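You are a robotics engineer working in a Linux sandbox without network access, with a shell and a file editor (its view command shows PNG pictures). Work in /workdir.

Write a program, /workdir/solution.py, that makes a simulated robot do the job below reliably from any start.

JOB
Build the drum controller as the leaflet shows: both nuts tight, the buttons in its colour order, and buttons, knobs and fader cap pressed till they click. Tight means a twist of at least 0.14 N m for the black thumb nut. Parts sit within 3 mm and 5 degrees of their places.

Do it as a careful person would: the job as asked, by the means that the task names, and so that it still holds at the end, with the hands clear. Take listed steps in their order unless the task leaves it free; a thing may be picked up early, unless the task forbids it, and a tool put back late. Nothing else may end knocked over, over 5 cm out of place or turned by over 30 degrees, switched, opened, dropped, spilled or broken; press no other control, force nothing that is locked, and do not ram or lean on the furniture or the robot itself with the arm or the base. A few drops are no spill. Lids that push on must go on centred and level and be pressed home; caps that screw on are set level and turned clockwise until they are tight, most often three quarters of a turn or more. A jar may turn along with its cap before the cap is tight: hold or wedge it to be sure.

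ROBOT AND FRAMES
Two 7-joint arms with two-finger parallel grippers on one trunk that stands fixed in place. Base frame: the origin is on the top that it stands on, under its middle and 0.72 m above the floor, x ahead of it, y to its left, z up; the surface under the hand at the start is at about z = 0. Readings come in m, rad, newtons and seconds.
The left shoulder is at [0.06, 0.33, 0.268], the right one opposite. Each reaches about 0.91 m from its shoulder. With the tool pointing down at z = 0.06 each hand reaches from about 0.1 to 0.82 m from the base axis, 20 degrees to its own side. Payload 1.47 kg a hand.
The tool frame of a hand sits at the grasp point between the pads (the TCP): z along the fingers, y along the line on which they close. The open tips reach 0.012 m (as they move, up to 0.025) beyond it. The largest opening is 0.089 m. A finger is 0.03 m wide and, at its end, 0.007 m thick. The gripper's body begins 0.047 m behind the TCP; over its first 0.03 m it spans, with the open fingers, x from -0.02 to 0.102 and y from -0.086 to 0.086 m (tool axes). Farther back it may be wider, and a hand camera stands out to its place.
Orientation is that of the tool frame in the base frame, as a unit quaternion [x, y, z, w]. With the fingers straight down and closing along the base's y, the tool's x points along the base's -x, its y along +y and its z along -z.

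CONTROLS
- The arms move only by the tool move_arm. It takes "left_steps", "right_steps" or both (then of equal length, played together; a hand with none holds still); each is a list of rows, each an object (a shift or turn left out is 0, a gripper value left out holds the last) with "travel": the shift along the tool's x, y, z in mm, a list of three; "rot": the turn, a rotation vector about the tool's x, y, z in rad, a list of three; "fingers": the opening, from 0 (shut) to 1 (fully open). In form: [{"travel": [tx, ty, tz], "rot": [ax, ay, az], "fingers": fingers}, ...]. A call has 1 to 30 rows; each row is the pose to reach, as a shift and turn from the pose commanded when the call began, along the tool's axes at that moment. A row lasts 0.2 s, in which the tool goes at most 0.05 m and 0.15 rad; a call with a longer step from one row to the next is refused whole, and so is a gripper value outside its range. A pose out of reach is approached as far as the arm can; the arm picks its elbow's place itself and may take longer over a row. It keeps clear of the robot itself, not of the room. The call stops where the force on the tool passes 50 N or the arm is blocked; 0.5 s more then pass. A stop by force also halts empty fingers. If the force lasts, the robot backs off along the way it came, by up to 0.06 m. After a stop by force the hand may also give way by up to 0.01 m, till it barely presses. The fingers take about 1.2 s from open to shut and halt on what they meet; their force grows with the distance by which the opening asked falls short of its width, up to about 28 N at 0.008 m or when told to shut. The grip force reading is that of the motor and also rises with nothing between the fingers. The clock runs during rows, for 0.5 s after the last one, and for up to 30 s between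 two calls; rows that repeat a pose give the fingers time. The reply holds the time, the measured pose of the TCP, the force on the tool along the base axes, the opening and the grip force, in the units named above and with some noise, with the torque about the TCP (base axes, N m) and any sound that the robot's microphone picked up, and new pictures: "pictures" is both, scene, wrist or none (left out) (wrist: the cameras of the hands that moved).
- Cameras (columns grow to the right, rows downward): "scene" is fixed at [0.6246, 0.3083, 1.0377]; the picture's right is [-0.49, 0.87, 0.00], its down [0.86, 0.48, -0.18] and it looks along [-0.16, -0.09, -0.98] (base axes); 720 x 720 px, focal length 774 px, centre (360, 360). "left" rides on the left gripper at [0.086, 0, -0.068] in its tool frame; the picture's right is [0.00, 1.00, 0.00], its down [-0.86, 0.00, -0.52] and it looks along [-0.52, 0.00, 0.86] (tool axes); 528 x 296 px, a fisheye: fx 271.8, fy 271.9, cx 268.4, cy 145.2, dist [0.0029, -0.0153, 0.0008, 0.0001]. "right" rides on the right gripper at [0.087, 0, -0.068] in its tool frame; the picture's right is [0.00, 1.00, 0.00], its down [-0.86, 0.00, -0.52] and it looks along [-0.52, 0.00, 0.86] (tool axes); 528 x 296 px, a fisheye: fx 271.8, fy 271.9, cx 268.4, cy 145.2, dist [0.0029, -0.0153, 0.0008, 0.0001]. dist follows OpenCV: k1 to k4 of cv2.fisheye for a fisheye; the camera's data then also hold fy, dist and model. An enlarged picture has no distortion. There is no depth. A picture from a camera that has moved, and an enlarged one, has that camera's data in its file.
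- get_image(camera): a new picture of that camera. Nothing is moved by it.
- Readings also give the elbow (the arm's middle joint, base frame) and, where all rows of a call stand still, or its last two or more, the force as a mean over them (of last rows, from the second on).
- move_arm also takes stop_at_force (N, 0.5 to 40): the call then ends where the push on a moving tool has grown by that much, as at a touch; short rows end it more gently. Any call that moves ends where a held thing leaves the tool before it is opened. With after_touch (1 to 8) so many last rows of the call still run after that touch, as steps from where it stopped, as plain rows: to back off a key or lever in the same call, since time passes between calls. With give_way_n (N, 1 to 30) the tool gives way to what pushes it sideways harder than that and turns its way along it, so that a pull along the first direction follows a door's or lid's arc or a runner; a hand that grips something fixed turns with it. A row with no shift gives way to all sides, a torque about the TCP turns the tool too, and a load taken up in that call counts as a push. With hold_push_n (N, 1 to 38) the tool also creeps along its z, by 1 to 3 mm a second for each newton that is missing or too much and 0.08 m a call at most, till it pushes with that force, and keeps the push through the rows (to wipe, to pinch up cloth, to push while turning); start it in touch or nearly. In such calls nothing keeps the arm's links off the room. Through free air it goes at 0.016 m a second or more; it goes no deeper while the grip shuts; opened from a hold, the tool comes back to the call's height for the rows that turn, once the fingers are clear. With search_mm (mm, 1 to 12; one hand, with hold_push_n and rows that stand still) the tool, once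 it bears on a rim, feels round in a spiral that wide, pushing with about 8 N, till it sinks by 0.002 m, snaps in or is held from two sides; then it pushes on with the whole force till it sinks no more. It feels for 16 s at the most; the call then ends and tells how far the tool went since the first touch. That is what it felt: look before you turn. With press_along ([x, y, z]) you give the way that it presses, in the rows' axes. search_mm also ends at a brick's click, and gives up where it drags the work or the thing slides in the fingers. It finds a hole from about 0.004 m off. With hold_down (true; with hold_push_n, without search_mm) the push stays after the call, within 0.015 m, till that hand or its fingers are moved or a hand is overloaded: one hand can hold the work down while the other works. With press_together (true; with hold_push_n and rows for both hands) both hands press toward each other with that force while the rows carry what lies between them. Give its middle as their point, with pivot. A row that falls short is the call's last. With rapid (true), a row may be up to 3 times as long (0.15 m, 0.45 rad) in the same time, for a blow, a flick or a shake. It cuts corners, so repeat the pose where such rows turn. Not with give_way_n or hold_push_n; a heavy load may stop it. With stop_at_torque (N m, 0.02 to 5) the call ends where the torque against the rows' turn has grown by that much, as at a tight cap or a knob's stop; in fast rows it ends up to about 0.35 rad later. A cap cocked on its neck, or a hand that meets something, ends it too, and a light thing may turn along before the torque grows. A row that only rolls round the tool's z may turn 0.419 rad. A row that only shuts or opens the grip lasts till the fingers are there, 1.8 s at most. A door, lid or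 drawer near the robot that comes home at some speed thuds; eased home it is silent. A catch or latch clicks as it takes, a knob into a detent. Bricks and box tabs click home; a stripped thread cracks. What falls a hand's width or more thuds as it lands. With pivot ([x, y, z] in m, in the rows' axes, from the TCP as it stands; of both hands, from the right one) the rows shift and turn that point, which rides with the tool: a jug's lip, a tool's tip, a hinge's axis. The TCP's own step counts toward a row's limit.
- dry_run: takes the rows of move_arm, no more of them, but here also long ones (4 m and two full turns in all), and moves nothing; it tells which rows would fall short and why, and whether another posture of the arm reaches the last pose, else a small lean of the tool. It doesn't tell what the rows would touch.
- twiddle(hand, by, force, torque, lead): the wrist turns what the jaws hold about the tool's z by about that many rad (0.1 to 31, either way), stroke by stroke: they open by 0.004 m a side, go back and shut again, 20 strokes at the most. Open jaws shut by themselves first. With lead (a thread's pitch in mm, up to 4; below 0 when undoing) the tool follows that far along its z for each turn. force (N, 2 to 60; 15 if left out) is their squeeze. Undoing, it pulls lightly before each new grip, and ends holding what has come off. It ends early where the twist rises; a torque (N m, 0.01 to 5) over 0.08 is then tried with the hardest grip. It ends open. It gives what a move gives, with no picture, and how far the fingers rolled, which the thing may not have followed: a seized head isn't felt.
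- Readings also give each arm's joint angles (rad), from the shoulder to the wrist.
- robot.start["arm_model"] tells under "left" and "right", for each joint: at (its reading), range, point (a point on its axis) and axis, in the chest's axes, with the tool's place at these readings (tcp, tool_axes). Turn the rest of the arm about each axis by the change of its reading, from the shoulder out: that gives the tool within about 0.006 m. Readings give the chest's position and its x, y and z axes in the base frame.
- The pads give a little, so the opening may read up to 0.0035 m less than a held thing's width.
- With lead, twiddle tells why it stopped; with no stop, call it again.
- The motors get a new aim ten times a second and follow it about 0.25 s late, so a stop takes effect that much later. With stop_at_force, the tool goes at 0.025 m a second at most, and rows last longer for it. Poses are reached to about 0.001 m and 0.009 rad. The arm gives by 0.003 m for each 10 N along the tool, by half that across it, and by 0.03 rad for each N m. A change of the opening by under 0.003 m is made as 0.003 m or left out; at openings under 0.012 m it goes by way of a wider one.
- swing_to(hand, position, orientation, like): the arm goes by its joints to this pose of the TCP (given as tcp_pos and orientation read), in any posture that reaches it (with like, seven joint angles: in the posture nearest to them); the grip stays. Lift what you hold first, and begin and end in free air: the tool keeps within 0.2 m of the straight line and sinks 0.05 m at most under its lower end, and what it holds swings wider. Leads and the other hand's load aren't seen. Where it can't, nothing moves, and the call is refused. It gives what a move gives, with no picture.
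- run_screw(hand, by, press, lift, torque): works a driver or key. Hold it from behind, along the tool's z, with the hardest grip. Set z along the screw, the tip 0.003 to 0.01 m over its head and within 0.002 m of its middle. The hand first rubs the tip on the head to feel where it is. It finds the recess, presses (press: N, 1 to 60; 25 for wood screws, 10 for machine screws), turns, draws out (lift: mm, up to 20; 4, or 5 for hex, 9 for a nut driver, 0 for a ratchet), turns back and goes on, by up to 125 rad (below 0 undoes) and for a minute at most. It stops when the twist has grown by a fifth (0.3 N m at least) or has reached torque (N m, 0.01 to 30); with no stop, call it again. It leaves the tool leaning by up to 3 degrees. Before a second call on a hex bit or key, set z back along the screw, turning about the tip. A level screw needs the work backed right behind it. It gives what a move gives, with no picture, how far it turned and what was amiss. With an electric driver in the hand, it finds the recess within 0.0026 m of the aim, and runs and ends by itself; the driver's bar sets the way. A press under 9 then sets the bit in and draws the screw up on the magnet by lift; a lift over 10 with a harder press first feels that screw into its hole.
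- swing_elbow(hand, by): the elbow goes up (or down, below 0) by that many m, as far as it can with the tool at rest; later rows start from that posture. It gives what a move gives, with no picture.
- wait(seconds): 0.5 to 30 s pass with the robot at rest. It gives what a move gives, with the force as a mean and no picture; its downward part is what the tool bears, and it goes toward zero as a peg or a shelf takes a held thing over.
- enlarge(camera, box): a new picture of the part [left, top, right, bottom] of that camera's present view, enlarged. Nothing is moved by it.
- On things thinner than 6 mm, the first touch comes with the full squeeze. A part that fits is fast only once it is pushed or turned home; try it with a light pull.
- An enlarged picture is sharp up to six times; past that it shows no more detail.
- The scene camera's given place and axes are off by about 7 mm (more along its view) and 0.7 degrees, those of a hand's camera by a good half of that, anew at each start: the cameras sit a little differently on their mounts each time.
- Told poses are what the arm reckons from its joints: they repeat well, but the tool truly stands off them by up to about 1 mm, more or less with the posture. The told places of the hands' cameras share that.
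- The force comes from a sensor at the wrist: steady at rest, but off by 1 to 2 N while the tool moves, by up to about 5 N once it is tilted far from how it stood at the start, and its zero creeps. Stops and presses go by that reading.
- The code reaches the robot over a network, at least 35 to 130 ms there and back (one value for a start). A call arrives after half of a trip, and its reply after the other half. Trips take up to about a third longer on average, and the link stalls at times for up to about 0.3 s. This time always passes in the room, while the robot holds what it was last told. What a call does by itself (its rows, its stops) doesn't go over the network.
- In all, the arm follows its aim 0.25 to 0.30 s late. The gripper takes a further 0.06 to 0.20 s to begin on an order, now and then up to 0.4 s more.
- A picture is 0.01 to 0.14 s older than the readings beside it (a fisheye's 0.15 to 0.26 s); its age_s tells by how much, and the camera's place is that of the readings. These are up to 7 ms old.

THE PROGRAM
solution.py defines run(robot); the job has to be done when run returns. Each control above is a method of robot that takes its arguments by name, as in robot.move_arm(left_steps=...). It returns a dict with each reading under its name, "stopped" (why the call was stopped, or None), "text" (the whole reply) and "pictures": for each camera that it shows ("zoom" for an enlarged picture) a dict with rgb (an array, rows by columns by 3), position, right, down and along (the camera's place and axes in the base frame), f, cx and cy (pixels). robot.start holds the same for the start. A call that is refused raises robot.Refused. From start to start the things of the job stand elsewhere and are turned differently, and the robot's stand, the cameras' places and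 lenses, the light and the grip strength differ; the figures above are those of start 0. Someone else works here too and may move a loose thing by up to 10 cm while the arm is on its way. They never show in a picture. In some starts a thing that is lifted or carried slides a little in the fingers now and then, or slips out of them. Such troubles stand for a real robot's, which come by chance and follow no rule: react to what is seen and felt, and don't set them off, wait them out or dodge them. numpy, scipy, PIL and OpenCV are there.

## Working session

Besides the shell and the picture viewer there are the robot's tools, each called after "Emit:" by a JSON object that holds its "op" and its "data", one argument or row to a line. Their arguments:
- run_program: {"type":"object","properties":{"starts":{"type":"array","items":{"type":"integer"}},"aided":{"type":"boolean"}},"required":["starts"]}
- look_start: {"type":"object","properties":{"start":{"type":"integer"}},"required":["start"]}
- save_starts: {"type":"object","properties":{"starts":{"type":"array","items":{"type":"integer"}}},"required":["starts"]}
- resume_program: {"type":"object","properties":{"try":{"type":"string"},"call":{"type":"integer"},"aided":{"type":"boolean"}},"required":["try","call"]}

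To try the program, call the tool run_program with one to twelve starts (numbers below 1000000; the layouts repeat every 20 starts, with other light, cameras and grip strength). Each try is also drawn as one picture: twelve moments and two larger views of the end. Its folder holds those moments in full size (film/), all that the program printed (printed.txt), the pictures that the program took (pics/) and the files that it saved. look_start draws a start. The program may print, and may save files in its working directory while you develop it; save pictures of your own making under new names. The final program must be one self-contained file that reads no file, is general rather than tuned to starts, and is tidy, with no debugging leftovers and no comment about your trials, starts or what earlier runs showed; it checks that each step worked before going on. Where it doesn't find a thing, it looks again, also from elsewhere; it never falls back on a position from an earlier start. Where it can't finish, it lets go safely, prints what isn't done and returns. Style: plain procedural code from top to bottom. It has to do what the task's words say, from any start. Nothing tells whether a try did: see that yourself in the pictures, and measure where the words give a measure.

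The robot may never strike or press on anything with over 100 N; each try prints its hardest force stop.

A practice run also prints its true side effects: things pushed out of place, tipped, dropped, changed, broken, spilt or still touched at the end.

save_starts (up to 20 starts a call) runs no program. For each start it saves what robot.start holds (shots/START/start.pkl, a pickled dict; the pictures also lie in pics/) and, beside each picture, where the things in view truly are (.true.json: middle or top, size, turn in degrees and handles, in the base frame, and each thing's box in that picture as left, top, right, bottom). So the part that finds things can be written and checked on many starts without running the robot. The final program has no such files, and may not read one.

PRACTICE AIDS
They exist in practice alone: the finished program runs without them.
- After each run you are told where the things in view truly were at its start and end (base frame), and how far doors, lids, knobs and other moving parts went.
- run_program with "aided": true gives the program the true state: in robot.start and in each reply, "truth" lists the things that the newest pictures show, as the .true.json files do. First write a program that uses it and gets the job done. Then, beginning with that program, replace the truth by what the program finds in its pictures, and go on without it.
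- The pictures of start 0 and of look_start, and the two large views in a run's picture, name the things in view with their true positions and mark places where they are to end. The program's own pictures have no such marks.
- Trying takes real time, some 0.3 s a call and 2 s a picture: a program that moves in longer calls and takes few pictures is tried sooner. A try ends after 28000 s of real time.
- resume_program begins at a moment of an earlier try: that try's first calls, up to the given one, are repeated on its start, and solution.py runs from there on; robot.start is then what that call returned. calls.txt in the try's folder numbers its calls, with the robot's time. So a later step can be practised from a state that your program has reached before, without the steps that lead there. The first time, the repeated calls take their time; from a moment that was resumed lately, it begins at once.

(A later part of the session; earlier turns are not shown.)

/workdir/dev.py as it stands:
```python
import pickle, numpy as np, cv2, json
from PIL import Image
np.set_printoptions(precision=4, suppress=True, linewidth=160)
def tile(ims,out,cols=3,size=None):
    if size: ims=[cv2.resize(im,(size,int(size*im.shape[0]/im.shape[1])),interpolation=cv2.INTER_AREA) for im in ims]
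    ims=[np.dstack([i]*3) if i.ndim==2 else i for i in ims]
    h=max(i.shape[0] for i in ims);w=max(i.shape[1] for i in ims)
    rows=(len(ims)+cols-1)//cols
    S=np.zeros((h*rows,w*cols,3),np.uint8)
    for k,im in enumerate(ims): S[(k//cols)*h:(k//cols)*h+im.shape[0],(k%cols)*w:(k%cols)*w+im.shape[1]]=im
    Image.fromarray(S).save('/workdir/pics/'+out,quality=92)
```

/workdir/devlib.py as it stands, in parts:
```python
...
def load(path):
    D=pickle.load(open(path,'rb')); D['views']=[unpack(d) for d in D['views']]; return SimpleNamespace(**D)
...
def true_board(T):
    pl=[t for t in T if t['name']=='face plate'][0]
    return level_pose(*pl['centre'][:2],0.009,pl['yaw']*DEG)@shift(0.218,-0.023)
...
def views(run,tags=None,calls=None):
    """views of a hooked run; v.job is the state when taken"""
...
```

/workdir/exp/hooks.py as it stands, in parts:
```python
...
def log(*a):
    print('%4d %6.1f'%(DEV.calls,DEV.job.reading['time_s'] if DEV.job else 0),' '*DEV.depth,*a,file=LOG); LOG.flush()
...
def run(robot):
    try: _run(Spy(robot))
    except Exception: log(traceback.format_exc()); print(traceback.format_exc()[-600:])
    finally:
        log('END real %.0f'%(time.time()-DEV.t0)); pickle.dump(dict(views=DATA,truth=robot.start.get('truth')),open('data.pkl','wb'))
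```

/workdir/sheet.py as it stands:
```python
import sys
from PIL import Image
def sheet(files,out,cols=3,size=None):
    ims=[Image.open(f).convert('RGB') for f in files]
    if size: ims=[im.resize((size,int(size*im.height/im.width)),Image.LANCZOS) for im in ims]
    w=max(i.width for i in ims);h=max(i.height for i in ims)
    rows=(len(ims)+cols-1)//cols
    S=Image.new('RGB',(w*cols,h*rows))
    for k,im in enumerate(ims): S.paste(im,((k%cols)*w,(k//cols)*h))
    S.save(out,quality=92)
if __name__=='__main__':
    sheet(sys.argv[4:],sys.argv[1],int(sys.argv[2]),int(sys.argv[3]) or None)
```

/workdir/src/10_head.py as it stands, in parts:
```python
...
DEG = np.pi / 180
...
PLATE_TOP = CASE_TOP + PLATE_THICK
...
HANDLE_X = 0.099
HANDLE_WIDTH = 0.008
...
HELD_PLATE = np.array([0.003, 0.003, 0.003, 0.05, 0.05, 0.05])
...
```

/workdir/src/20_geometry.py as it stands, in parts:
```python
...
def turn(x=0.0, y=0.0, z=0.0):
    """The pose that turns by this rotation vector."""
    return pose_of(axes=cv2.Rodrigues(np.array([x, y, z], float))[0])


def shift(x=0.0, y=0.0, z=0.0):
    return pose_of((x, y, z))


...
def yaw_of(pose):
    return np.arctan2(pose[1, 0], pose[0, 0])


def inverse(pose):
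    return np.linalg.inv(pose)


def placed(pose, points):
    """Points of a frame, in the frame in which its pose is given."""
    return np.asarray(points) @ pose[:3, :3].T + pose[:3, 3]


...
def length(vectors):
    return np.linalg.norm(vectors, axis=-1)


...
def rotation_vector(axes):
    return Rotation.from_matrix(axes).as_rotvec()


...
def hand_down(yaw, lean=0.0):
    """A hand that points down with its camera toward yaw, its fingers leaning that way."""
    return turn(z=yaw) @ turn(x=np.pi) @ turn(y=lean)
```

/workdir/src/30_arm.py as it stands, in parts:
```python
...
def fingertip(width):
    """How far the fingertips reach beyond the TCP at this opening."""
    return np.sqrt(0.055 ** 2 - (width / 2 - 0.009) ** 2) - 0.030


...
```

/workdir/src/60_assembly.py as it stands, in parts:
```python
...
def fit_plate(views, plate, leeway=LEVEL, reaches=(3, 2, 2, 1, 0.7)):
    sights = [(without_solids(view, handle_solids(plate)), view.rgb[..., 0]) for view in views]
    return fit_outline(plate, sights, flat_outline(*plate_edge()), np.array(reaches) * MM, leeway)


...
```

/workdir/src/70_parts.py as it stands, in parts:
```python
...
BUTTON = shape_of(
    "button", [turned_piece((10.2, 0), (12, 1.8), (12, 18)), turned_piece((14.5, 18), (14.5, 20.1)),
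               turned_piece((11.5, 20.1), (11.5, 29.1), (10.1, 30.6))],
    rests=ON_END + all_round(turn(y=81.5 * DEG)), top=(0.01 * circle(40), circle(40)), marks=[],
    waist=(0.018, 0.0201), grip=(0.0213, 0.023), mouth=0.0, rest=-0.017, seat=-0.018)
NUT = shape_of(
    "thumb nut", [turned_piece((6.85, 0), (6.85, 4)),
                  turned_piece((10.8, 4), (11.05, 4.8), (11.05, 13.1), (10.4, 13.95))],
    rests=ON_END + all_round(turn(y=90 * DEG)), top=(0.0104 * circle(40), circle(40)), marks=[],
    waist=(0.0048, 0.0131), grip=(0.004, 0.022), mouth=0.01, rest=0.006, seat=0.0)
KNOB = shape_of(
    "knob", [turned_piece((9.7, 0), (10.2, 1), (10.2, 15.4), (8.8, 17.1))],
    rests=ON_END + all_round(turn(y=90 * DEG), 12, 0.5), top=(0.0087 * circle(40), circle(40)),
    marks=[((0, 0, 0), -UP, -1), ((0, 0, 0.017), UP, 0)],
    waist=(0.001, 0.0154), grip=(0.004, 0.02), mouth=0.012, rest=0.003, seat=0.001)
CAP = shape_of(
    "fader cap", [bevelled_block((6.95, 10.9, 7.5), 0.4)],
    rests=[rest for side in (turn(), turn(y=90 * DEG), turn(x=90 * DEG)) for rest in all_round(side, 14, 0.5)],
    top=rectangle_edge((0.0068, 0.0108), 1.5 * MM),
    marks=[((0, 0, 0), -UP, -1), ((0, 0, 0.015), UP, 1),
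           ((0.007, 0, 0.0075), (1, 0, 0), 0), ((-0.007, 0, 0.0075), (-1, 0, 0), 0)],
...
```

View /workdir/pics/p45.png

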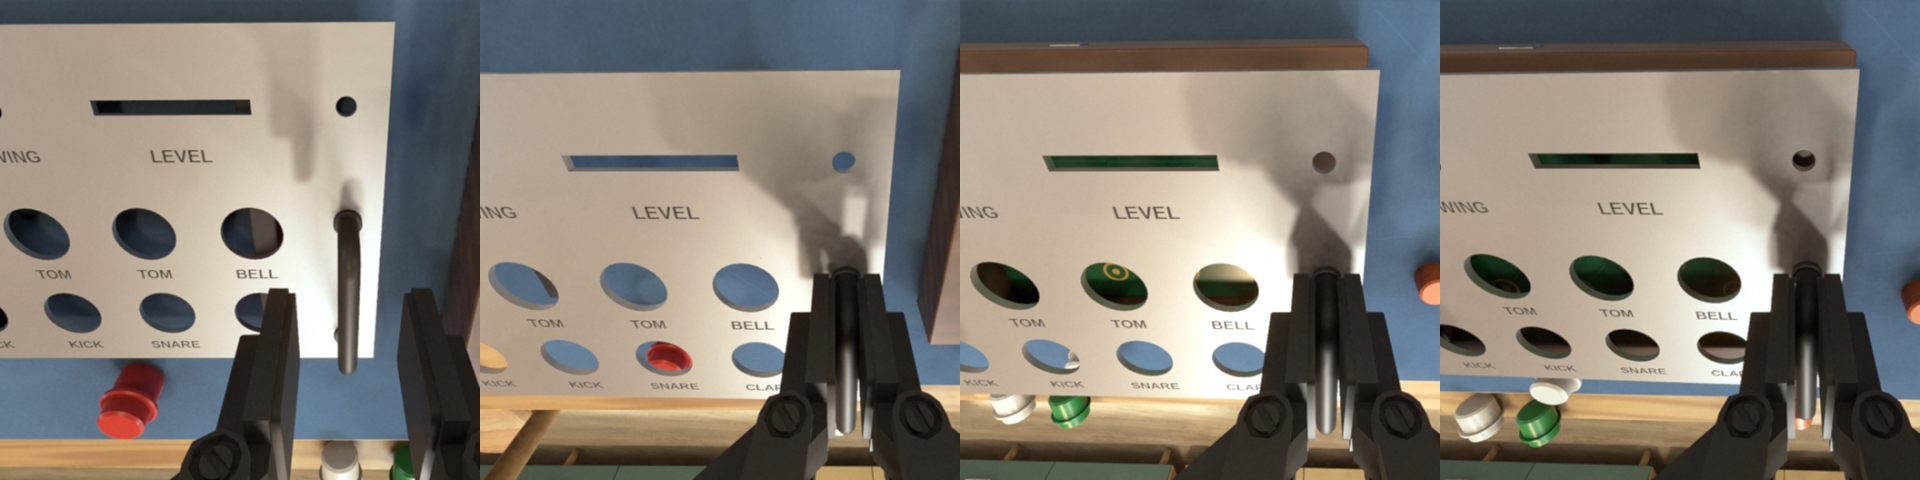

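```bash
cd /workdir && grep -H "look_in_hand" runs/018_*/log.txt | python3 -c "
import sys,re
import numpy as np
A=[]
for l in sys.stdin:
    m=re.findall(r'\[([-\d\. e]+)\]',l); a=np.array(m[0].split(),float); b=np.array(m[1].split(),float); A.append([*a,*b])
    if abs(a).max()>1.0 or abs(b).max()>1.5: print(l.strip()[5:170])
print(len(A),np.std(A,0),np.mean(A,0))
"; grep -H "TROUBLE" runs/018_*/log.txt | cut -c1-160; grep -h "score in" runs/018_*/log.txt | awk '{print $NF}' | sort -n | head -12 | tr '\n' ' '; echo; grep -h "fit_plate" runs/018_*/log.txt | awk '{print $5}' | sort -n | head -20 | tr '\n' ' '; echo; grep -c REFUSED runs/018_*/log.txt; grep -c search_mm runs/018_*/log.txt; sed -n 5,56p runs/018_start43/log.txt | cut -c1-150
```

```text
018_start40/log.txt: 561 1117.7    look_in_hand -> [ 0.76 -0.    0.08] [-0.   -1.8   0.01] [fader cap e[1.4  0.3  1.42] t1]
018_start46/log.txt: 285  712.7    look_in_hand -> [ 1.2  -0.02  0.13] [-0.01  0.01  0.  ] [blue drum button e[-0.84 -0.89 -0.12] t0]
018_start46/log.txt: 637 1265.2    look_in_hand -> [1.33 0.   0.19] [-0.01 -0.23  0.01] [fader cap e[ 0.95 -0.46  0.91] t1]
018_start49/log.txt: 212  487.9    look_in_hand -> [-0.39  0.1  -0.15] [-0.   -1.55  0.  ] [black thumb nut e[-0.62  0.23 -0.18] t0]
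75 [0.38322575 0.13533406 0.094026   0.0075354  0.60621047 0.00224697] [ 0.0756     -0.1056     -0.03333333 -0.00213333 -0.10906667  0.00053333]
runs/018_start45/log.txt: 165  241.9   !! TROUBLE in lay_plate : the face plate was not seen well in the hand
runs/018_start48/log.txt: 595 1206.0    !! TROUBLE in pick_up : the knob is no longer where it was
0.01 0.49 0.60 0.66 0.67 0.67 0.68 0.68 0.69 0.70 0.71 0.71 
0.45 0.47 0.74 0.79 0.79 0.81 0.83 0.84 0.88 0.88 0.88 0.88 0.89 0.89 0.90 0.90 0.90 0.91 0.91 0.91 
runs/018_start40/log.txt:0
runs/018_start41/log.txt:0
runs/018_start42/log.txt:2
runs/018_start43/log.txt:0
runs/018_start44/log.txt:0
runs/018_start45/log.txt:0
runs/018_start46/log.txt:0
runs/018_start47/log.txt:0
runs/018_start48/log.txt:2
runs/018_start49/log.txt:0
runs/018_start40/log.txt:0
runs/018_start41/log.txt:2
runs/018_start42/log.txt:0
runs/018_start43/log.txt:1
runs/018_start44/log.txt:0
runs/018_start45/log.txt:0
runs/018_start46/log.txt:0
runs/018_start47/log.txt:0
runs/018_start48/log.txt:0
runs/018_start49/log.txt:3
  55   72.7   take_stock 
  64   93.3    inspect -> (0.45) black fader cap [872. 167.  16.] t93 s0.25 [red drum button e[  8.28 -31.99  -7.86] t0]
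  70  104.0    inspect -> (0.89) red button [864. 198.  24.] t0 s0.88 [red drum button e[ 0.13 -0.99  0.3 ] t0]
  76  113.6    inspect -> (0.77) white button [752. 244.  24.] t0 s0.60 [white drum button e[ 0.31 -0.23  0.3 ] t0]
  85  128.7    inspect -> (0.31) black fader cap [721.  27.  15.] t71 s0.14 
  97  145.0    inspect -> (0.95) green button [680. 249.  24.] t76 s0.03 
 107  160.6    inspect -> (0.31) black fader cap [616.  83.  22.] t77 s0.01 
 116  172.4    inspect -> (0.35) black fader cap [614. 121.  17.] t80 s0.01 
 127  187.8    inspect -> (0.34) black fader cap [558.  28.  17.] t88 s0.06 
 135  199.3    inspect -> (0.84) blue button [577. 253.  24.] t0 s0.72 [blue drum button e[ 0.24 -0.01  0.3 ] t0]
 144  212.1    inspect -> (0.43) black fader cap [484. 229.  21.] t86 s0.19 [red drum button e[  5.   -24.97  -3.43] t0]
 150  220.4    inspect -> (0.92) red button [479. 254.  24.] t0 s0.79 [red drum button e[-0.36 -0.11  0.3 ] t0]
 161  234.2    inspect -> (0.34) black fader cap [442.  29.  16.] t0 s0.59 [fader cap e[-0.2  -0.62 -0.5 ] t0]
 169  244.7    inspect -> (0.39) black fader cap [442.  29.  16.] t0 s0.50 [fader cap e[-0.18 -0.72 -0.5 ] t0]
 178  256.2    inspect -> (0.36) black fader cap [399.  71.  23.] t93 s0.16 
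 185  266.8    inspect -> (0.83) orange knob [374. 182.  18.] t0 s0.81 [orange encoder knob e[ 0.21 -0.22 -0.45] t0]
 191  276.7    inspect -> (0.68) black thumb nut [335. 265.  16.] t0 s0.73 [black thumb nut e[ 0.05 -0.36 -0.03] t0]
 197  287.6    inspect -> (0.89) green button [273. 183.  24.] t0 s0.87 [green drum button e[-0.11  0.18  0.3 ] t0]
 203  298.9    inspect -> (0.83) orange knob [270. 320.  18.] t0 s0.85 [orange encoder knob e[-0.2   0.28 -0.45] t0]
 212  313.9    inspect -> (0.42) black fader cap [218. 107.  19.] t89 s0.25 [yellow drum button e[  0.96 -21.82  -5.21] t0]
 218  326.3    inspect -> (0.87) yellow button [218. 129.  24.] t0 s0.84 [yellow drum button e[ 0.81 -0.23  0.3 ] t0]
 224  337.3    inspect -> (0.74) white button [231. 275.  24.] t0 s0.65 [white drum button e[0.01 0.05 0.3 ] t0]
 230  343.8    inspect -> (0.77) black thumb nut [193. 220.   7.] t0 s0.51 [black thumb nut e[-0.18 -0.08 -0.03] t0]
 230  343.8   take_stock -> 12 parts
 230  343.8  lay_plate 
 230  343.8   take_plate 
 235  351.7    fit_plate -> 0.79 [-0.48 -0.31  0.  ] [0.   0.   0.17]
 240  360.1    fit_plate -> 0.81 [-0.67 -1.1  -0.75] [ 0.11 -0.86  0.52]
 243  364.0   fit_plate -> 0.90 [ 0.23 -0.29 -0.38] [ 0.02 -0.2   0.05]
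 246  367.0   fit_plate -> 0.96 [-0.1   0.12 -0.1 ] [-0.03 -0.04  0.04]
 249  369.7   fit_plate -> 0.96 [0.02 0.06 0.13] [ 0.07 -0.08  0.03]
 252  372.1   fit_plate -> 0.97 [ 0.13 -0.22  0.16] [ 0.02 -0.03  0.02]
 253  372.1   * move_arm {'stop_at_force': 6} tcp [413.7 139.8  77.7] F [-0.5, -0.4, -2.1] w 0.0079   stopped in row 11 (left hand): the force on the 
 255  376.7   fit_plate -> 0.97 [-0.25  0.05 -0.19] [-0.13  0.04  0.04]
 257  379.8   look_at_work 
 260  383.6    fit_plate -> 0.83 [0.28 0.38 0.59] [0.   0.   0.17]
 260  383.6  fit_small_part ======== black thumb nut [-99.  48.] real 474
 286  415.0   take_stock 
 296  437.3    inspect -> (0.39) black fader cap [844.  97.  16.] t89 s0.22 
 305  453.3    inspect -> (0.38) black fader cap [841.  68.  20.] t88 s0.26 
 316  474.7    inspect -> (0.37) black fader cap [706.  79.  17.] t92 s0.18 
 330  498.5    inspect -> (0.37) black fader cap [710. 154.  16.] t92 s0.27 
 342  519.1    inspect -> (0.39) black fader cap [625. 219.  20.] t87 s0.21 [green drum button e[  0.28 -21.34  -4.07] t0]
 349  529.1    inspect -> (0.88) green button [624. 239.  24.] t0 s0.82 [green drum button e[-0.56 -0.84  0.3 ] t0]
 360  545.1    inspect -> (0.32) black fader cap [565.  36.  52.] t83 s0.12 
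 370  560.9    inspect -> (0.34) black thumb nut [480.  74.  56.] t84 s0.13 
 380  577.5    inspect -> (0.40) black thumb nut [479. 253.  16.] t170 s0.28 [red drum button e[ 0.32 -0.65 -8.32] t0]
 397  604.2    inspect -> (0.42) white button [281. -71.  15.] t74 s0.07 
 404  616.3    inspect -> (0.84) orange knob [270. 320.  18.] t0 s0.85 [orange encoder knob e[-0.24  0.19 -0.45] t0]
 413  632.7    inspect -> (0.39) black fader cap [218. 105.   6.] t92 s0.22 [yellow drum button e[  0.62 -23.63 -18.  ] t0]
 413  632.7   take_stock -> 13 parts
 413  632.7   pick_up black thumb nut [335. 265.  16.] t0 s0.73 [black thumb nut e[ 0.05 -0.36 -0.03] t0] lean 0 w22 cost 0.2 drop 0.0 right 0
```

```bash
cd /workdir && grep -H -B3 -A2 "fit_plate -> 0.47" runs/018_*/log.txt | cut -c1-170; sed -n 160,166p runs/018_start45/calls.txt | cut -c1-250; grep -h twiddle runs/018_start4[01]/log.txt | cut -c1-200; grep -h -B3 -A3 search_mm runs/018_start4[19]/log.txt | cut -c1-130 | head -40
```

```text
runs/018_start49/log.txt- 146  236.5   take_stock -> 13 parts
runs/018_start49/log.txt- 146  236.5  lay_plate 
runs/018_start49/log.txt- 146  236.5   take_plate 
runs/018_start49/log.txt: 151  245.0    fit_plate -> 0.47 [-0.13  0.13  0.  ] [0.   0.   0.09]
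runs/018_start49/log.txt- 156  253.8    fit_plate -> 0.90 [-0.6   0.18 -0.09] [ 0.13 -0.82  0.12]
runs/018_start49/log.txt- 159  258.1   fit_plate -> 0.93 [ 0.08 -0.38 -0.14] [-0.16 -0.16  0.06]
160 237.2 s swing_to
161 238.7 s wait
162 238.8 s enlarge
163 240.3 s move_arm
164 241.9 s wait
165 242.0 s enlarge
 219  307.0    * twiddle {} tcp [604.8  76.8  77.9] F [0.1, 0.1, 0.2] w 0.0325 20.071  
 220  370.2    * twiddle {} tcp [604.5  77.2  74.9] F [-0.1, 0.0, 0.3] w 0.0325 15.708  
 221  430.6    * twiddle {} tcp [604.3  77.4  73.6] F [0.1, 0.2, 0.1] w 0.0325 2.304  the twist at the wrist rose to the torque asked for
 261  516.4    * twiddle {} tcp [406.1  95.5  79.5] F [0.1, 0.1, 0.1] w 0.0325 18.85  
 262  578.4    * twiddle {} tcp [406.2  95.7  76. ] F [0.1, 0.1, -0.3] w 0.0325 15.708  
 263  638.5    * twiddle {} tcp [406.4  95.5  75.3] F [0.0, 0.0, 0.1] w 0.0325 2.426  the twist at the wrist rose to the torque asked for
 229  342.7    * twiddle {} tcp [563.3 114.8  78.8] F [0.1, 0.4, 0.1] w 0.0336 20.246  
 230  405.6    * twiddle {} tcp [563.7 114.6  74.8] F [0.1, 0.3, 0.1] w 0.0323 15.708  
 231  465.1    * twiddle {} tcp [563.4 115.8  74. ] F [0.0, 0.1, 0.3] w 0.0323 1.92  the twist at the wrist rose to the torque asked for
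 270  550.9    * twiddle {} tcp [365.1 117.8  79.9] F [0.2, 0.3, 0.3] w 0.0323 19.024  
 271  612.8    * twiddle {} tcp [365.5 117.7  76.3] F [-0.2, 0.2, 0.3] w 0.0323 18.85  
 272  682.6    * twiddle {} tcp [365.4 117.2  78.8] F [-0.1, 0.2, 0.2] w 0.0384 0.017  the twist at the wrist rose to the torque asked for
 224  326.4    * move_arm {'stop_at_force': 3} tcp [564.3 115.   87. ] F [0.4, 0.1, 0.5] w 0.0218   stopped in row 6 (left hand): 
 225  328.1    * move_arm {'hold_push_n': 6} tcp [565.5 113.8  86.9] F [0.8, -1.1, 5.2] w 0.0218   
 226  332.0    * move_arm {'hold_push_n': 1} tcp [563.2 114.5  86.5] F [0.3, -0.4, 0.2] w 0.0218   
 227  333.8    * move_arm {'hold_push_n': 10, 'search_mm': 4} tcp [563.6 114.5  82.5] F [-0.3, 0.2, 1.3] w 0.0218   stopped in row
 228  340.9    * move_arm {'hold_push_n': 1} tcp [563.6 114.5  82.5] F [-0.2, 0.4, 0.7] w 0.0218   
 228  342.7   set_in -> foot off [0.63 0.13 4.81]
 228  342.7   screw_tight 
--
 596 1214.4    * move_arm {'stop_at_force': 3} tcp [483.  117.3  89. ] F [0.2, 0.1, 0.5] w 0.0198   stopped in row 5 (left hand): 
 597 1216.2    * move_arm {'hold_push_n': 6} tcp [483.5 117.1  89. ] F [0.4, -0.1, 4.8] w 0.0198   
 598 1220.0    * move_arm {'hold_push_n': 1} tcp [481.6 117.3  89.1] F [0.3, 0.0, 0.4] w 0.0198   
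 599 1221.8    * move_arm {'hold_push_n': 10, 'search_mm': 4} tcp [481.8 115.7  80. ] F [0.2, -0.1, 1.4] w 0.0198   stopped in row
 600 1230.4    * move_arm {'hold_push_n': 1} tcp [481.9 115.3  80. ] F [0.4, 0.0, 0.8] w 0.0198   
 600 1232.2   set_in -> foot off [0.96 1.22 2.24]
 602 1235.1   press_home 
--
 191  299.3    * move_arm {'stop_at_force': 3} tcp [600.1  59.9  87.8] F [0.3, 0.1, 0.4] w 0.0211   stopped in row 5 (left hand): 
 192  301.0    * move_arm {'hold_push_n': 6} tcp [600.6  59.5  87.8] F [1.1, -0.9, 5.4] w 0.0211   
 193  304.9    * move_arm {'hold_push_n': 1} tcp [599.2  60.2  87.8] F [0.7, -1.0, 1.8] w 0.0211   
 194  306.8    * move_arm {'hold_push_n': 10, 'search_mm': 4} tcp [598.   58.1  83.3] F [0.1, -0.2, 1.7] w 0.0211   stopped in row
 195  315.6    * move_arm {'hold_push_n': 1} tcp [598.   58.1  83.3] F [-0.6, 0.2, 2.0] w 0.0211   
 195  317.5   set_in -> foot off [2.5  1.65 5.19]
 195  317.5   screw_tight 
--
 216  491.2    * move_arm {'stop_at_force': 3} tcp [402.7  81.4  86.8] F [0.5, 0.0, -0.2] w 0.0211   stopped in row 5 (left hand):
 217  492.9    * move_arm {'hold_push_n': 6} tcp [403.2  81.2  86.8] F [-0.6, -1.2, 6.5] w 0.0211   
 218  496.9    * move_arm {'hold_push_n': 1} tcp [401.2  82.2  86.5] F [0.9, -1.5, 0.2] w 0.0211   
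 219  498.9    * move_arm {'hold_push_n': 10, 'search_mm': 4} tcp [400.   82.5  82.4] F [0.9, -0.7, -0.8] w 0.0211   stopped in ro
 220  506.4    * move_arm {'hold_push_n': 1} tcp [400.   82.5  82.4] F [-0.1, -0.1, 1.7] w 0.0211   
 220  508.3   set_in -> foot off [ 2.99 -0.56  4.95]
 220  508.3   screw_tight 
--
 608 1296.2    * move_arm {'stop_at_force': 3} tcp [460.4  75.6  85.7] F [-0.1, -0.6, -0.2] w 0.022   stopped in row 5 (left hand)
 609 1297.9    * move_arm {'hold_push_n': 6} tcp [461.7  74.9  85.8] F [0.0, 0.1, 7.3] w 0.022   
 610 1301.8    * move_arm {'hold_push_n': 1} tcp [460.4  76.   85.8] F [0.7, -1.5, 2.2] w 0.022   
 611 1303.7    * move_arm {'hold_push_n': 10, 'search_mm': 4} tcp [458.9  75.7  78.5] F [0.6, -0.8, 1.7] w 0.022   stopped in row 
 612 1307.5    * move_arm {'hold_push_n': 1} tcp [459.3  75.3  78.5] F [0.5, -0.8, 0.6] w 0.022   
 612 1309.5   set_in -> foot off [0.45 0.54 2.5 ]
 614 1312.1   press_home 
```

```bash
cd /workdir && cat > /tmp/a.py <<'E'
import sys; sys.path.insert(0,'/workdir')
from devlib import *
np.set_printoptions(precision=2,suppress=True)
def six(e): return '%s %s'%(e[:3,3]*1e3,rotation_vector(e[:3,:3])/DEG)
grips=[shift(x,-0.003,0.005)@hand_down(yaw)@shift(z=-fingertip(HANDLE_WIDTH)) for x in(HANDLE_X,-HANDLE_X) for yaw in(np.pi/2,-np.pi/2)]
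rng=np.random.default_rng(0)
res={}
for v in views('018_start4*',['look_at_held_plate']):
    t=[t for t in v.truth if t['name']=='face plate'][0]
    g=min(grips,key=lambda g:length((v.tool@inverse(g))[:2,3]-t['centre'][:2])+abs(np.sin((yaw_of(v.tool@inverse(g))-t['yaw']*DEG)/2)))
    p0=v.tool@inverse(g)
    p,s=fit_plate([v],p0,HELD_PLATE,(6,5,4,3,2,2,1,0.7,0.7))
    if s<0.85 or v.run.endswith('45'): print(v.run,v.call,'%.2f'%s,six(inverse(p0)@p),(placed(p,(0,0,0.0122))-t['centre'])*1e3)
    for k in range(4):
        q=v.tool@shift(rng.normal()*3e-3,0,abs(rng.normal())*4e-3)@turn(rng.normal()*3*DEG,rng.normal()*6*DEG,rng.normal()*2*DEG)@inverse(v.tool)@p
        for name,lee,r in(('a',1,(6,5,4,3,2,2,1,0.7,0.7)),('b',1,(10,8,8,6,6,5,4,3,2,2,1,0.7,0.7)),('c',0.3,(15,12,10,8,8,6,6,5,4,3,2,2,1,0.7,0.7))):
            p2,s2=fit_plate([v],q,HELD_PLATE*lee,r); res.setdefault(name,[]).append((length(p2[:3,3]-p[:3,3])<1e-3,s2))
for k,r in res.items(): r=np.array(r); print(k,r[:,0].mean(),r[r[:,0]==0,1].max(),r[r[:,0]==1,1].min())
E
time python3 /tmp/a.py
```

```text
018_start43 240 0.81 [-0.67 -1.1  -0.76] [ 0.1  -0.87  0.52] [0.5  0.04 1.04]
018_start45 159 0.92 [-0.46 -0.18 -2.1 ] [-0.22 -1.    0.29] [0.67 0.6  0.2 ]
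018_start45 162 0.98 [-0.62 -0.58 -2.36] [-0.26 -1.21  0.31] [ 0.04 -0.12  0.16]
018_start45 165 0.99 [-0.06 -0.58 -7.57] [ 2.61 -2.44  0.69] [0.08 0.11 0.86]
a 0.76111114 0.5821197 0.8139077
b 0.9166667 0.47516617 0.8139088
c 0.98888886 0.24506557 0.8139068
real	0m14.821s
user	0m14.638s
sys	0m0.115s
```

```bash
cd /workdir && python3 -c "
import json,glob
T=json.load(open(glob.glob('shots/0/pics/*scene*.true.json')[0]))
print(T.keys())
for t in T['things'][:3]+T['things'][-3:]: print(t)
"; ls runs/018_start49 runs/018_start49/film; cat > /tmp/a.py <<'E'
import sys; sys.path.insert(0,'/workdir')
from devlib import *
for s in (40,41,43,46,48,49):
    V=pickle.load(open(f'runs/018_start{s}/data.pkl','rb'))['views']
    L=[]
    for d in V:
        c=[t for t in d['truth'] if 'case' in t['name']]
        if c and (not L or L[-1][1:]!=(c[0]['centre'][:2],c[0]['yaw'])): L.append((d['call'],c[0]['centre'][:2],c[0]['yaw']))
    print(s,L[0],L[-1],len(L))
E
python3 /tmp/a.py
```

```text
dict_keys(['time_s', 'things'])
{'name': 'controller case', 'centre': [0.51, 0.133, 0.035], 'size': [0.23, 0.15, 0.051], 'yaw': 175.0, 'tilt': 0, 'foot_top_z': [0.009, 0.06], 'box': [192, 259, 388, 466]}
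{'name': 'face plate', 'centre': [0.771, 0.11, 0.038], 'size': [0.226, 0.146, 0.03], 'yaw': 175.0, 'tilt': 0, 'foot_top_z': [0.023, 0.054], 'box': [71, 423, 271, 639]}
{'name': 'black thumb nut', 'centre': [0.326, 0.337, 0.011], 'size': [0.022, 0.022, 0.014], 'yaw': 176.0, 'tilt': 90, 'foot_top_z': [-0.003, 0.024]}
{'name': 'orange encoder knob', 'centre': [0.236, 0.231, 0.018], 'size': [0.02, 0.02, 0.017], 'yaw': 108.0, 'tilt': 0, 'foot_top_z': [0.009, 0.026], 'box': [447, 220, 463, 238]}
{'name': 'fader cap', 'centre': [0.355, 0.04, 0.017], 'size': [0.014, 0.022, 0.015], 'yaw': -129.0, 'tilt': 0, 'foot_top_z': [0.009, 0.024], 'box': [283, 226, 302, 244]}
{'name': 'leaflet', 'centre': [0.387, -0.169, 0.133], 'size': [0.42, 0.193, 0.265], 'yaw': 169.0, 'tilt': 0, 'foot_top_z': [0.0, 0.265], 'box': [0, 0, 304, 339]}
runs/018_start49:
calls.txt
data.pkl
film
film.png
log.txt
pics
printed.txt
solution.py

runs/018_start49/film:
00_0s.png
01_34s.png
02_72s.png
03_111s.png
04_163s.png
05_229s.png
06_318s.png
07_632s.png
08_864s.png
09_1014s.png
10_1187s.png
11_1328s.png
40 (6, [0.51, 0.133], 175.0) (366, [0.51, 0.133], 174.0) 3
41 (7, [0.465, 0.163], 179.0) (541, [0.465, 0.164], 180.0) 5
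43 (6, [0.513, 0.127], 174.0) (6, [0.513, 0.127], 174.0) 1
46 (8, [0.469, 0.222], -175.0) (8, [0.469, 0.222], -175.0) 1
48 (6, [0.524, 0.14], 172.0) (327, [0.524, 0.141], 172.0) 2
49 (7, [0.506, 0.118], 174.0) (624, [0.506, 0.118], 173.0) 4
```

View /workdir/start0/pics/000_scene.png

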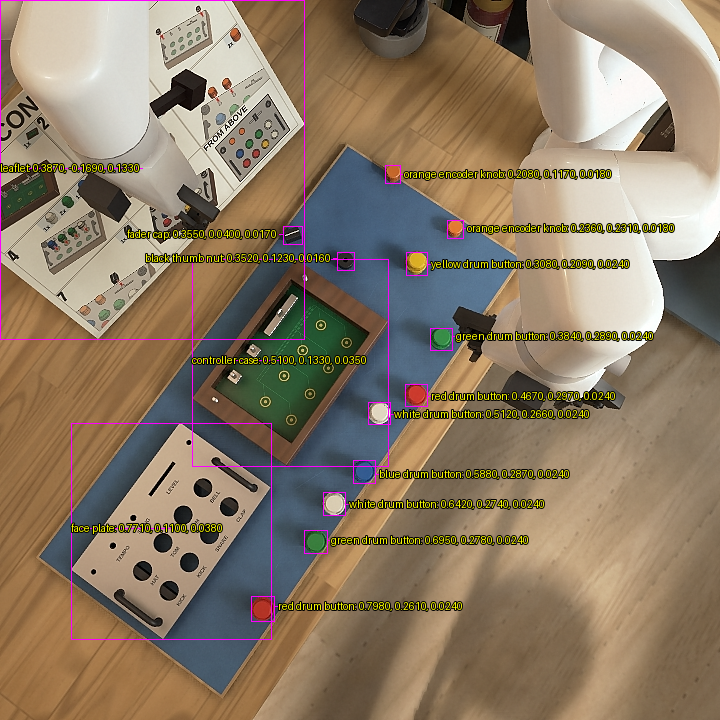

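```bash
cd /workdir && sed -n '/look_at_work/,/screw_tight/p' runs/018_start49/log.txt | head -12 | cut -c1-170; cat > /tmp/a.py <<'E'
import sys; sys.path.insert(0,'/workdir')
from devlib import *
ims=[]
for v in views('018_start49',['take_plate','look_at_work','line_up']):
    if v.tag=='line_up' and v.call>200: continue
    ims.append(v.rgb.astype(np.uint8))
tile(ims,'p49.png',4,480)
E
python3 /tmp/a.py
```

```text
 173  275.2   look_at_work 
 176  279.3    fit_plate -> 0.99 [-0.78 -0.87  1.12] [0.   0.   0.08]
 176  279.3  fit_small_part ======== black thumb nut [-99.  48.] real 342
 176  279.3   pick_up black thumb nut [215.  99.  16.] t0 s0.71 [black thumb nut e[-0.29  0.29 -0.03] t0] lean 0 w22 cost 0.3 drop 0.0 right 0
 180  284.2    score in pick_up 0.68
 183  289.9   pick_up -> w 21.1
 183  289.9   set_in 
 187  295.8    look_in_hand -> [-0.56  0.01 -0.16] [ 0.   -1.42  0.  ] [black thumb nut e[-0.32 -0.69  0.53] t0]
 188  295.8    fit_plate -> 0.96 [-0.09 -0.21  0.87] [ 0.   0.  -0.1]
 191  299.3    * move_arm {'stop_at_force': 3} tcp [600.1  59.9  87.8] F [0.3, 0.1, 0.4] w 0.0211   stopped in row 5 (left hand): the force on the tool changed by as much
 192  301.0    * move_arm {'hold_push_n': 6} tcp [600.6  59.5  87.8] F [1.1, -0.9, 5.4] w 0.0211   
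 193  304.9    * move_arm {'hold_push_n': 1} tcp [599.2  60.2  87.8] F [0.7, -1.0, 1.8] w 0.0211   
```

View /workdir/pics/p49.png

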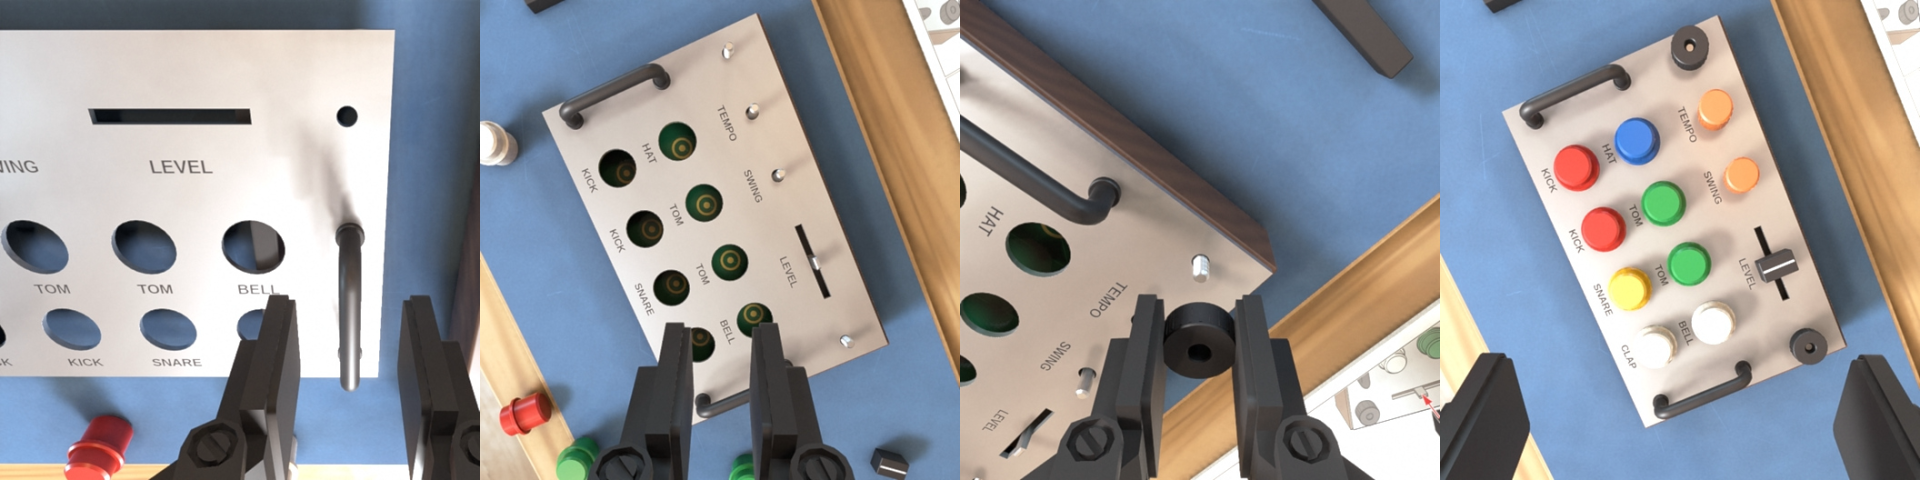

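```bash
cd /workdir && cat > /tmp/a.py <<'E'
import sys; sys.path.insert(0,'/workdir')
from devlib import *
seen={}
for s in range(20):
    TT=[json.load(open(f))['things'] for f in sorted(glob.glob(f'shots/{s}/pics/*.true.json'))]
    T=sum(TT,[]); B=true_board(T)
    for f in glob.glob(f'runs/018_start{s+40}/data.pkl'):
        for d in pickle.load(open(f,'rb'))['views']: T+=d['truth']
    for t in T:
        if any(k in t['name'] for k in('button','knob','nut','cap','case','face plate','leaflet')): continue
        if (s,t['name']) not in seen:
            seen[s,t['name']]=1
            print(s,t['name'],placed(inverse(B),t.get('centre',t.get('top',[0,0,0]))).round(2),t.get('size') or t)
E
python3 /tmp/a.py | cut -c1-150 | head -50; python3 sheet.py pics/all.png 5 380 $(for s in $(seq 0 19); do ls shots/$s/pics/*scene*.png; done)
```

```text
0 blue work board [-0. -0.  0.] [0.7, 0.3, 0.023]
1 blue work board [-0. -0.  0.] [0.7, 0.3, 0.023]
1 creased tea towel [-0.26  0.84  0.15] {'name': 'creased tea towel', 'centre': [0.751, -0.653, 0.16], 'corners': [[0.957, -0.783, 0.16], [0.978, -0.5
2 blue work board [-0. -0.  0.] [0.7, 0.3, 0.023]
2 creased tea towel [-0.32  0.82  0.15] {'name': 'creased tea towel', 'centre': [0.693, -0.687, 0.16], 'corners': [[0.885, -0.836, 0.16], [0.933, -0.5
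3 blue work board [-0. -0.  0.] [0.7, 0.3, 0.023]
4 blue work board [-0. -0.  0.] [0.7, 0.3, 0.023]
4 creased tea towel [-0.3   0.81  0.15] {'name': 'creased tea towel', 'centre': [0.807, -0.549, 0.16], 'corners': [[1.025, -0.657, 0.16], [1.02, -0.38
5 blue work board [-0.  0.  0.] [0.7, 0.3, 0.023]
5 creased tea towel [-0.25  0.83  0.15] {'name': 'creased tea towel', 'centre': [0.74, -0.655, 0.16], 'corners': [[0.94, -0.793, 0.16], [0.973, -0.522
6 blue work board [-0. -0.  0.] [0.7, 0.3, 0.023]
7 blue work board [-0. -0.  0.] [0.7, 0.3, 0.023]
7 creased tea towel [-0.24  0.83  0.15] {'name': 'creased tea towel', 'centre': [0.84, -0.563, 0.16], 'corners': [[1.058, -0.672, 0.16], [1.053, -0.39
8 blue work board [-0. -0.  0.] [0.7, 0.3, 0.023]
8 cookery book [ 0.8  -0.25 -0.13] [0.03, 0.145, 0.223]
8 creased tea towel [-0.29  0.82  0.15] {'name': 'creased tea towel', 'centre': [0.743, -0.693, 0.16], 'corners': [[0.94, -0.835, 0.16], [0.978, -0.56
9 blue work board [-0. -0.  0.] [0.7, 0.3, 0.023]
```

View /workdir/pics/all.png

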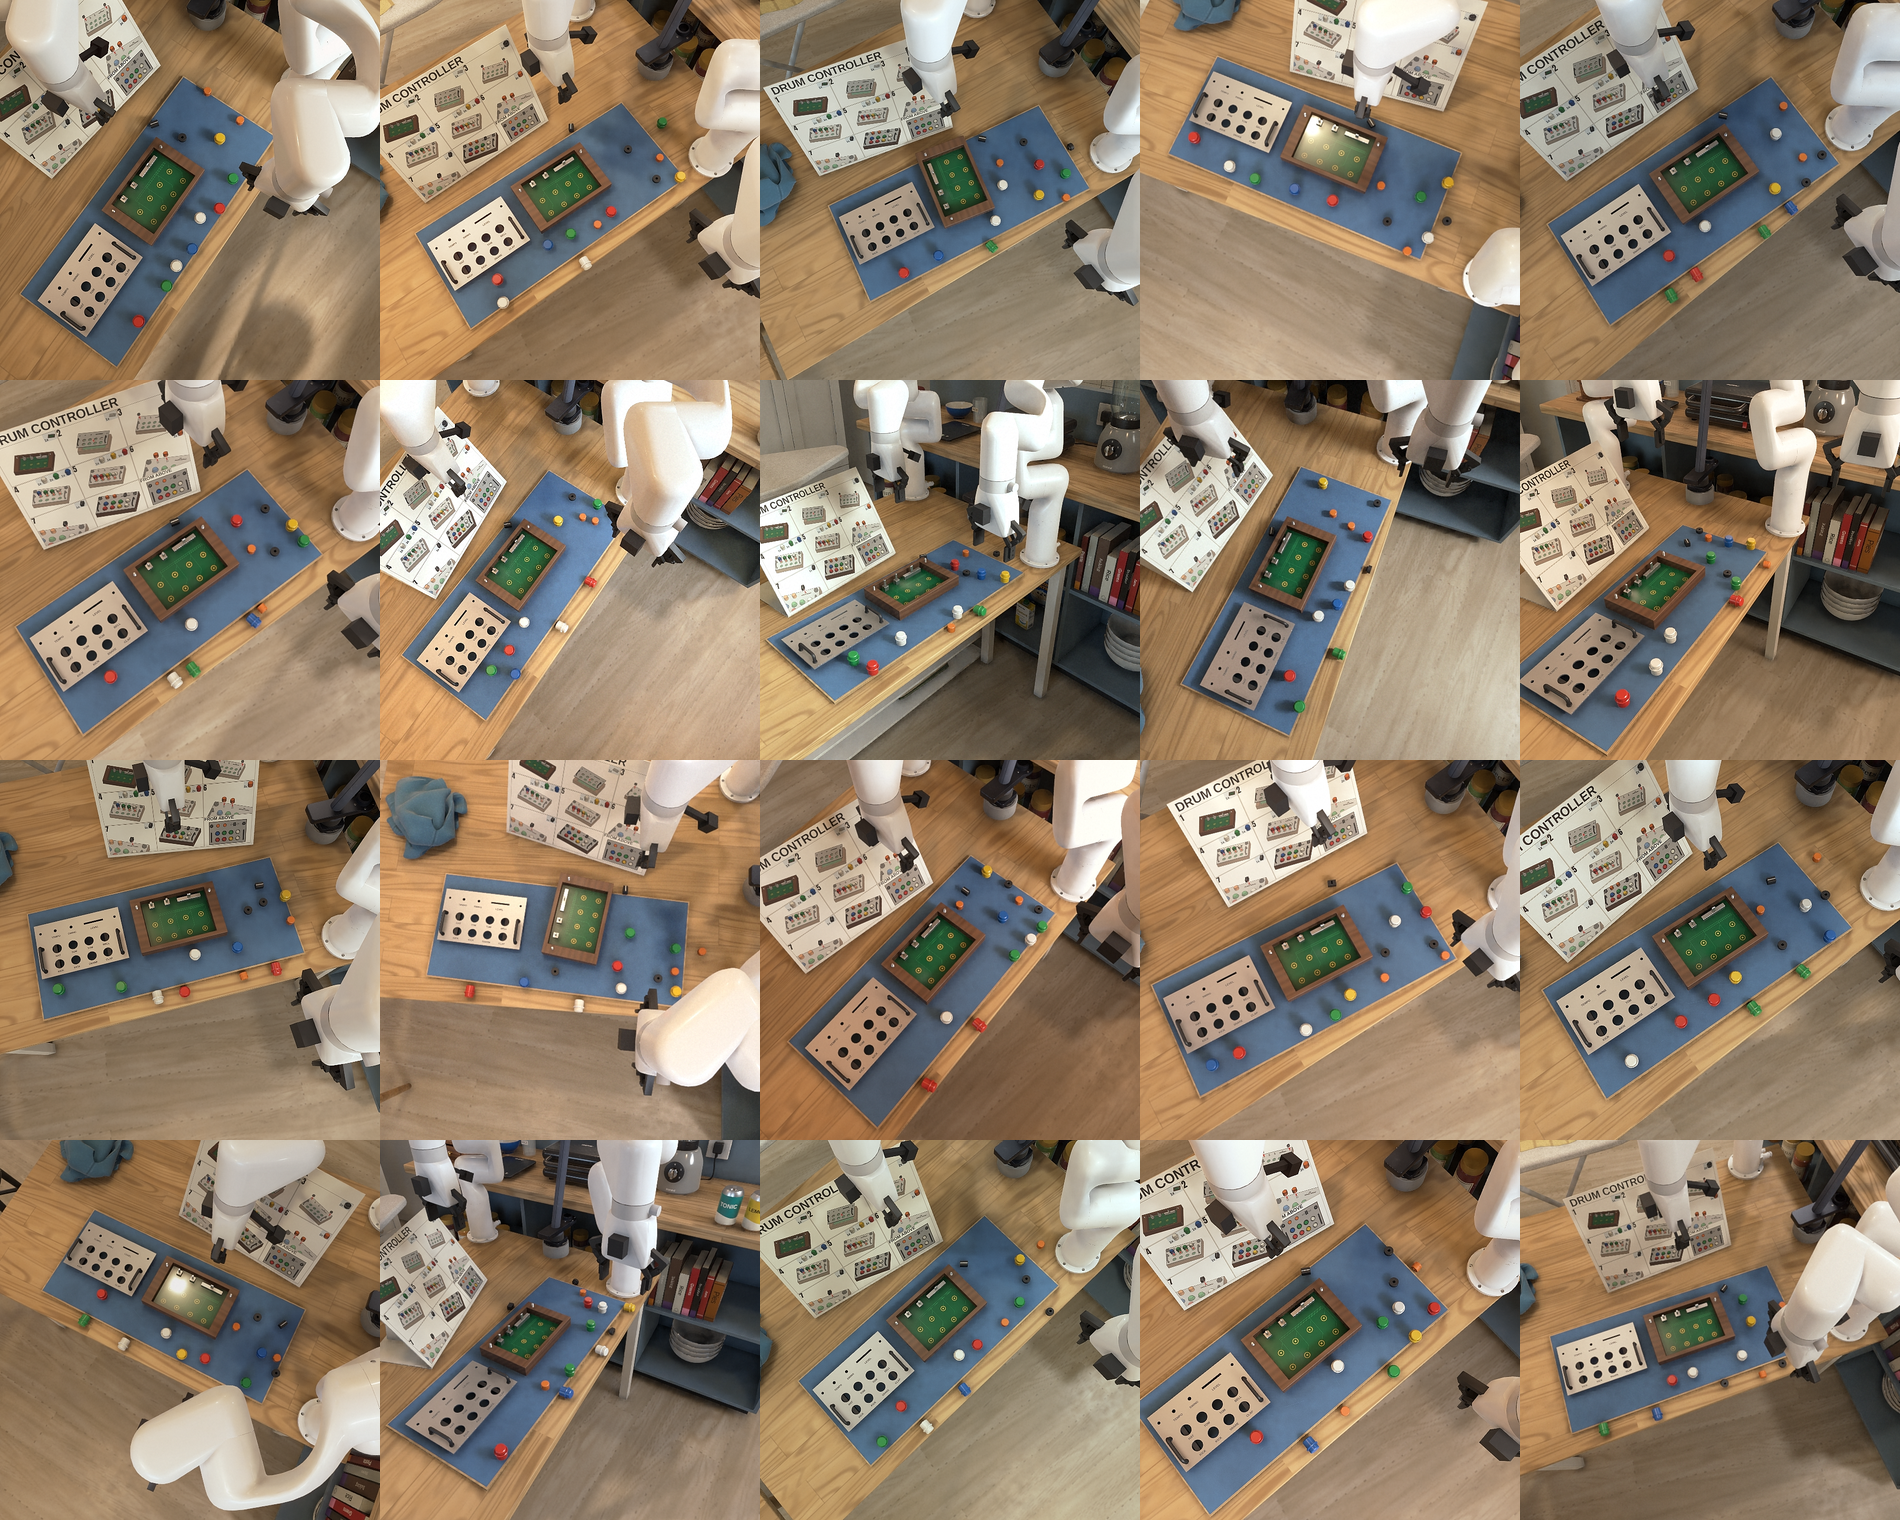

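```bash
cd /workdir
cat > /tmp/a.py <<'E'
import sys,re; sys.path.insert(0,'/workdir')
from devlib import *
for s in (40,41,43,46,48,49):
    out=[]
    for blk in open(f'runs/018_start{s}/log.txt').read().split('========')[1:]:
        sh=[x for x in(BUTTON,NUT,KNOB,CAP) if x.name in blk.split('\n')[0]][0]
        if 'press_home' not in blk: continue
        P=re.findall(r"hold_push_n': (\d+)\} tcp \[(.*?)\] F \[(.*?)\](.*)",blk.split('press_home')[1])
        h=lambda p:float(p[1].split()[2])-1e3*(fingertip(0)+PLATE_TOP+sh.seat+sh.height)
        out.append('%s %.1f(%s)>%s>%.1f(%s)'%(sh.name[0],h(P[0]),P[0][2].split()[-1],P[-2][0],h(P[-1]),P[-1][2].split()[-1]))
    print(s,' | '.join(out))
E
python3 /tmp/a.py
```

```text
40 b 1.4(8.4)>30>0.1(3.1) | b 1.3(7.5)>20>0.2(2.1) | b 1.3(7.1)>30>0.1(1.8) | b 1.3(7.6)>30>0.1(2.0) | b 1.0(8.7)>30>0.4(2.1) | b 1.2(7.8)>30>0.0(1.5) | b 1.1(7.4)>30>0.4(1.8) | b 1.3(7.6)>30>0.1(1.8) | k 2.0(7.6)>20>1.1(1.9) | k 2.2(7.9)>20>1.1(2.6) | f -0.3(6.9)>20>-1.2(0.9)
41 b 1.5(8.0)>20>0.5(0.9) | b 1.4(7.6)>30>0.5(2.8) | b 1.6(6.0)>30>0.4(2.8) | b 1.5(6.2)>38>0.4(2.8) | b 1.4(7.6)>30>0.4(2.6) | b 1.3(7.7)>20>0.4(1.5) | b 1.3(8.2)>20>0.4(0.8) | b 1.6(6.7)>30>0.5(2.4) | k 2.3(8.5)>20>1.5(2.8) | k 2.4(7.3)>20>1.4(1.0) | f -0.1(8.7)>20>-1.1(0.7)
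43 b 1.1(7.9)>30>0.1(2.1) | b 1.3(6.8)>30>0.3(2.6) | b 1.2(6.9)>30>0.5(0.9) | b 1.2(6.8)>30>0.1(2.5) | b 1.3(9.1)>30>0.0(2.3) | b 1.1(7.3)>30>0.2(2.5) | b 1.2(9.1)>30>0.0(3.0) | b 1.1(6.3)>30>0.4(0.6) | k 2.3(7.1)>20>1.0(2.9) | k 2.0(7.1)>20>1.2(1.3) | f -0.3(8.6)>30>-1.2(2.6)
46 b 0.5(8.3)>20>0.3(0.9) | b 0.8(6.6)>20>-0.4(1.0) | b 0.9(6.7)>20>-0.3(1.5) | b 0.7(8.1)>30>-0.2(1.9) | b 0.6(6.6)>20>-0.2(1.6) | b 0.7(8.4)>20>-0.4(1.4) | b 0.9(6.9)>30>-0.3(1.5) | b 0.7(8.8)>30>-0.3(1.6) | k 1.6(7.9)>30>0.5(2.0) | k 1.5(8.3)>30>0.6(1.9) | f -0.8(8.1)>30>-1.7(1.5)
48 b 1.2(7.8)>30>0.0(3.4) | b 1.1(8.6)>30>0.0(3.2) | b 0.9(6.2)>30>0.1(1.8) | b 1.1(7.0)>30>0.2(2.0) | b 1.1(7.4)>30>0.1(3.1) | b 1.2(8.4)>38>0.0(2.1) | b 1.2(8.8)>30>0.2(1.5) | b 1.1(10.3)>30>0.4(1.7)
49 b 1.7(6.8)>30>0.5(1.4) | b 1.5(8.4)>38>0.5(2.6) | b 1.6(7.0)>30>0.7(1.8) | b 1.5(7.2)>30>0.7(2.1) | b 1.7(7.8)>30>0.6(2.3) | b 1.4(8.5)>20>0.7(1.9) | b 1.6(7.3)>30>0.7(2.4) | b 1.5(7.3)>20>0.5(3.0) | k 2.5(6.1)>30>1.6(2.2) | k 2.7(7.1)>30>1.5(1.6) | f 0.2(6.2)>20>-0.8(2.4)
```

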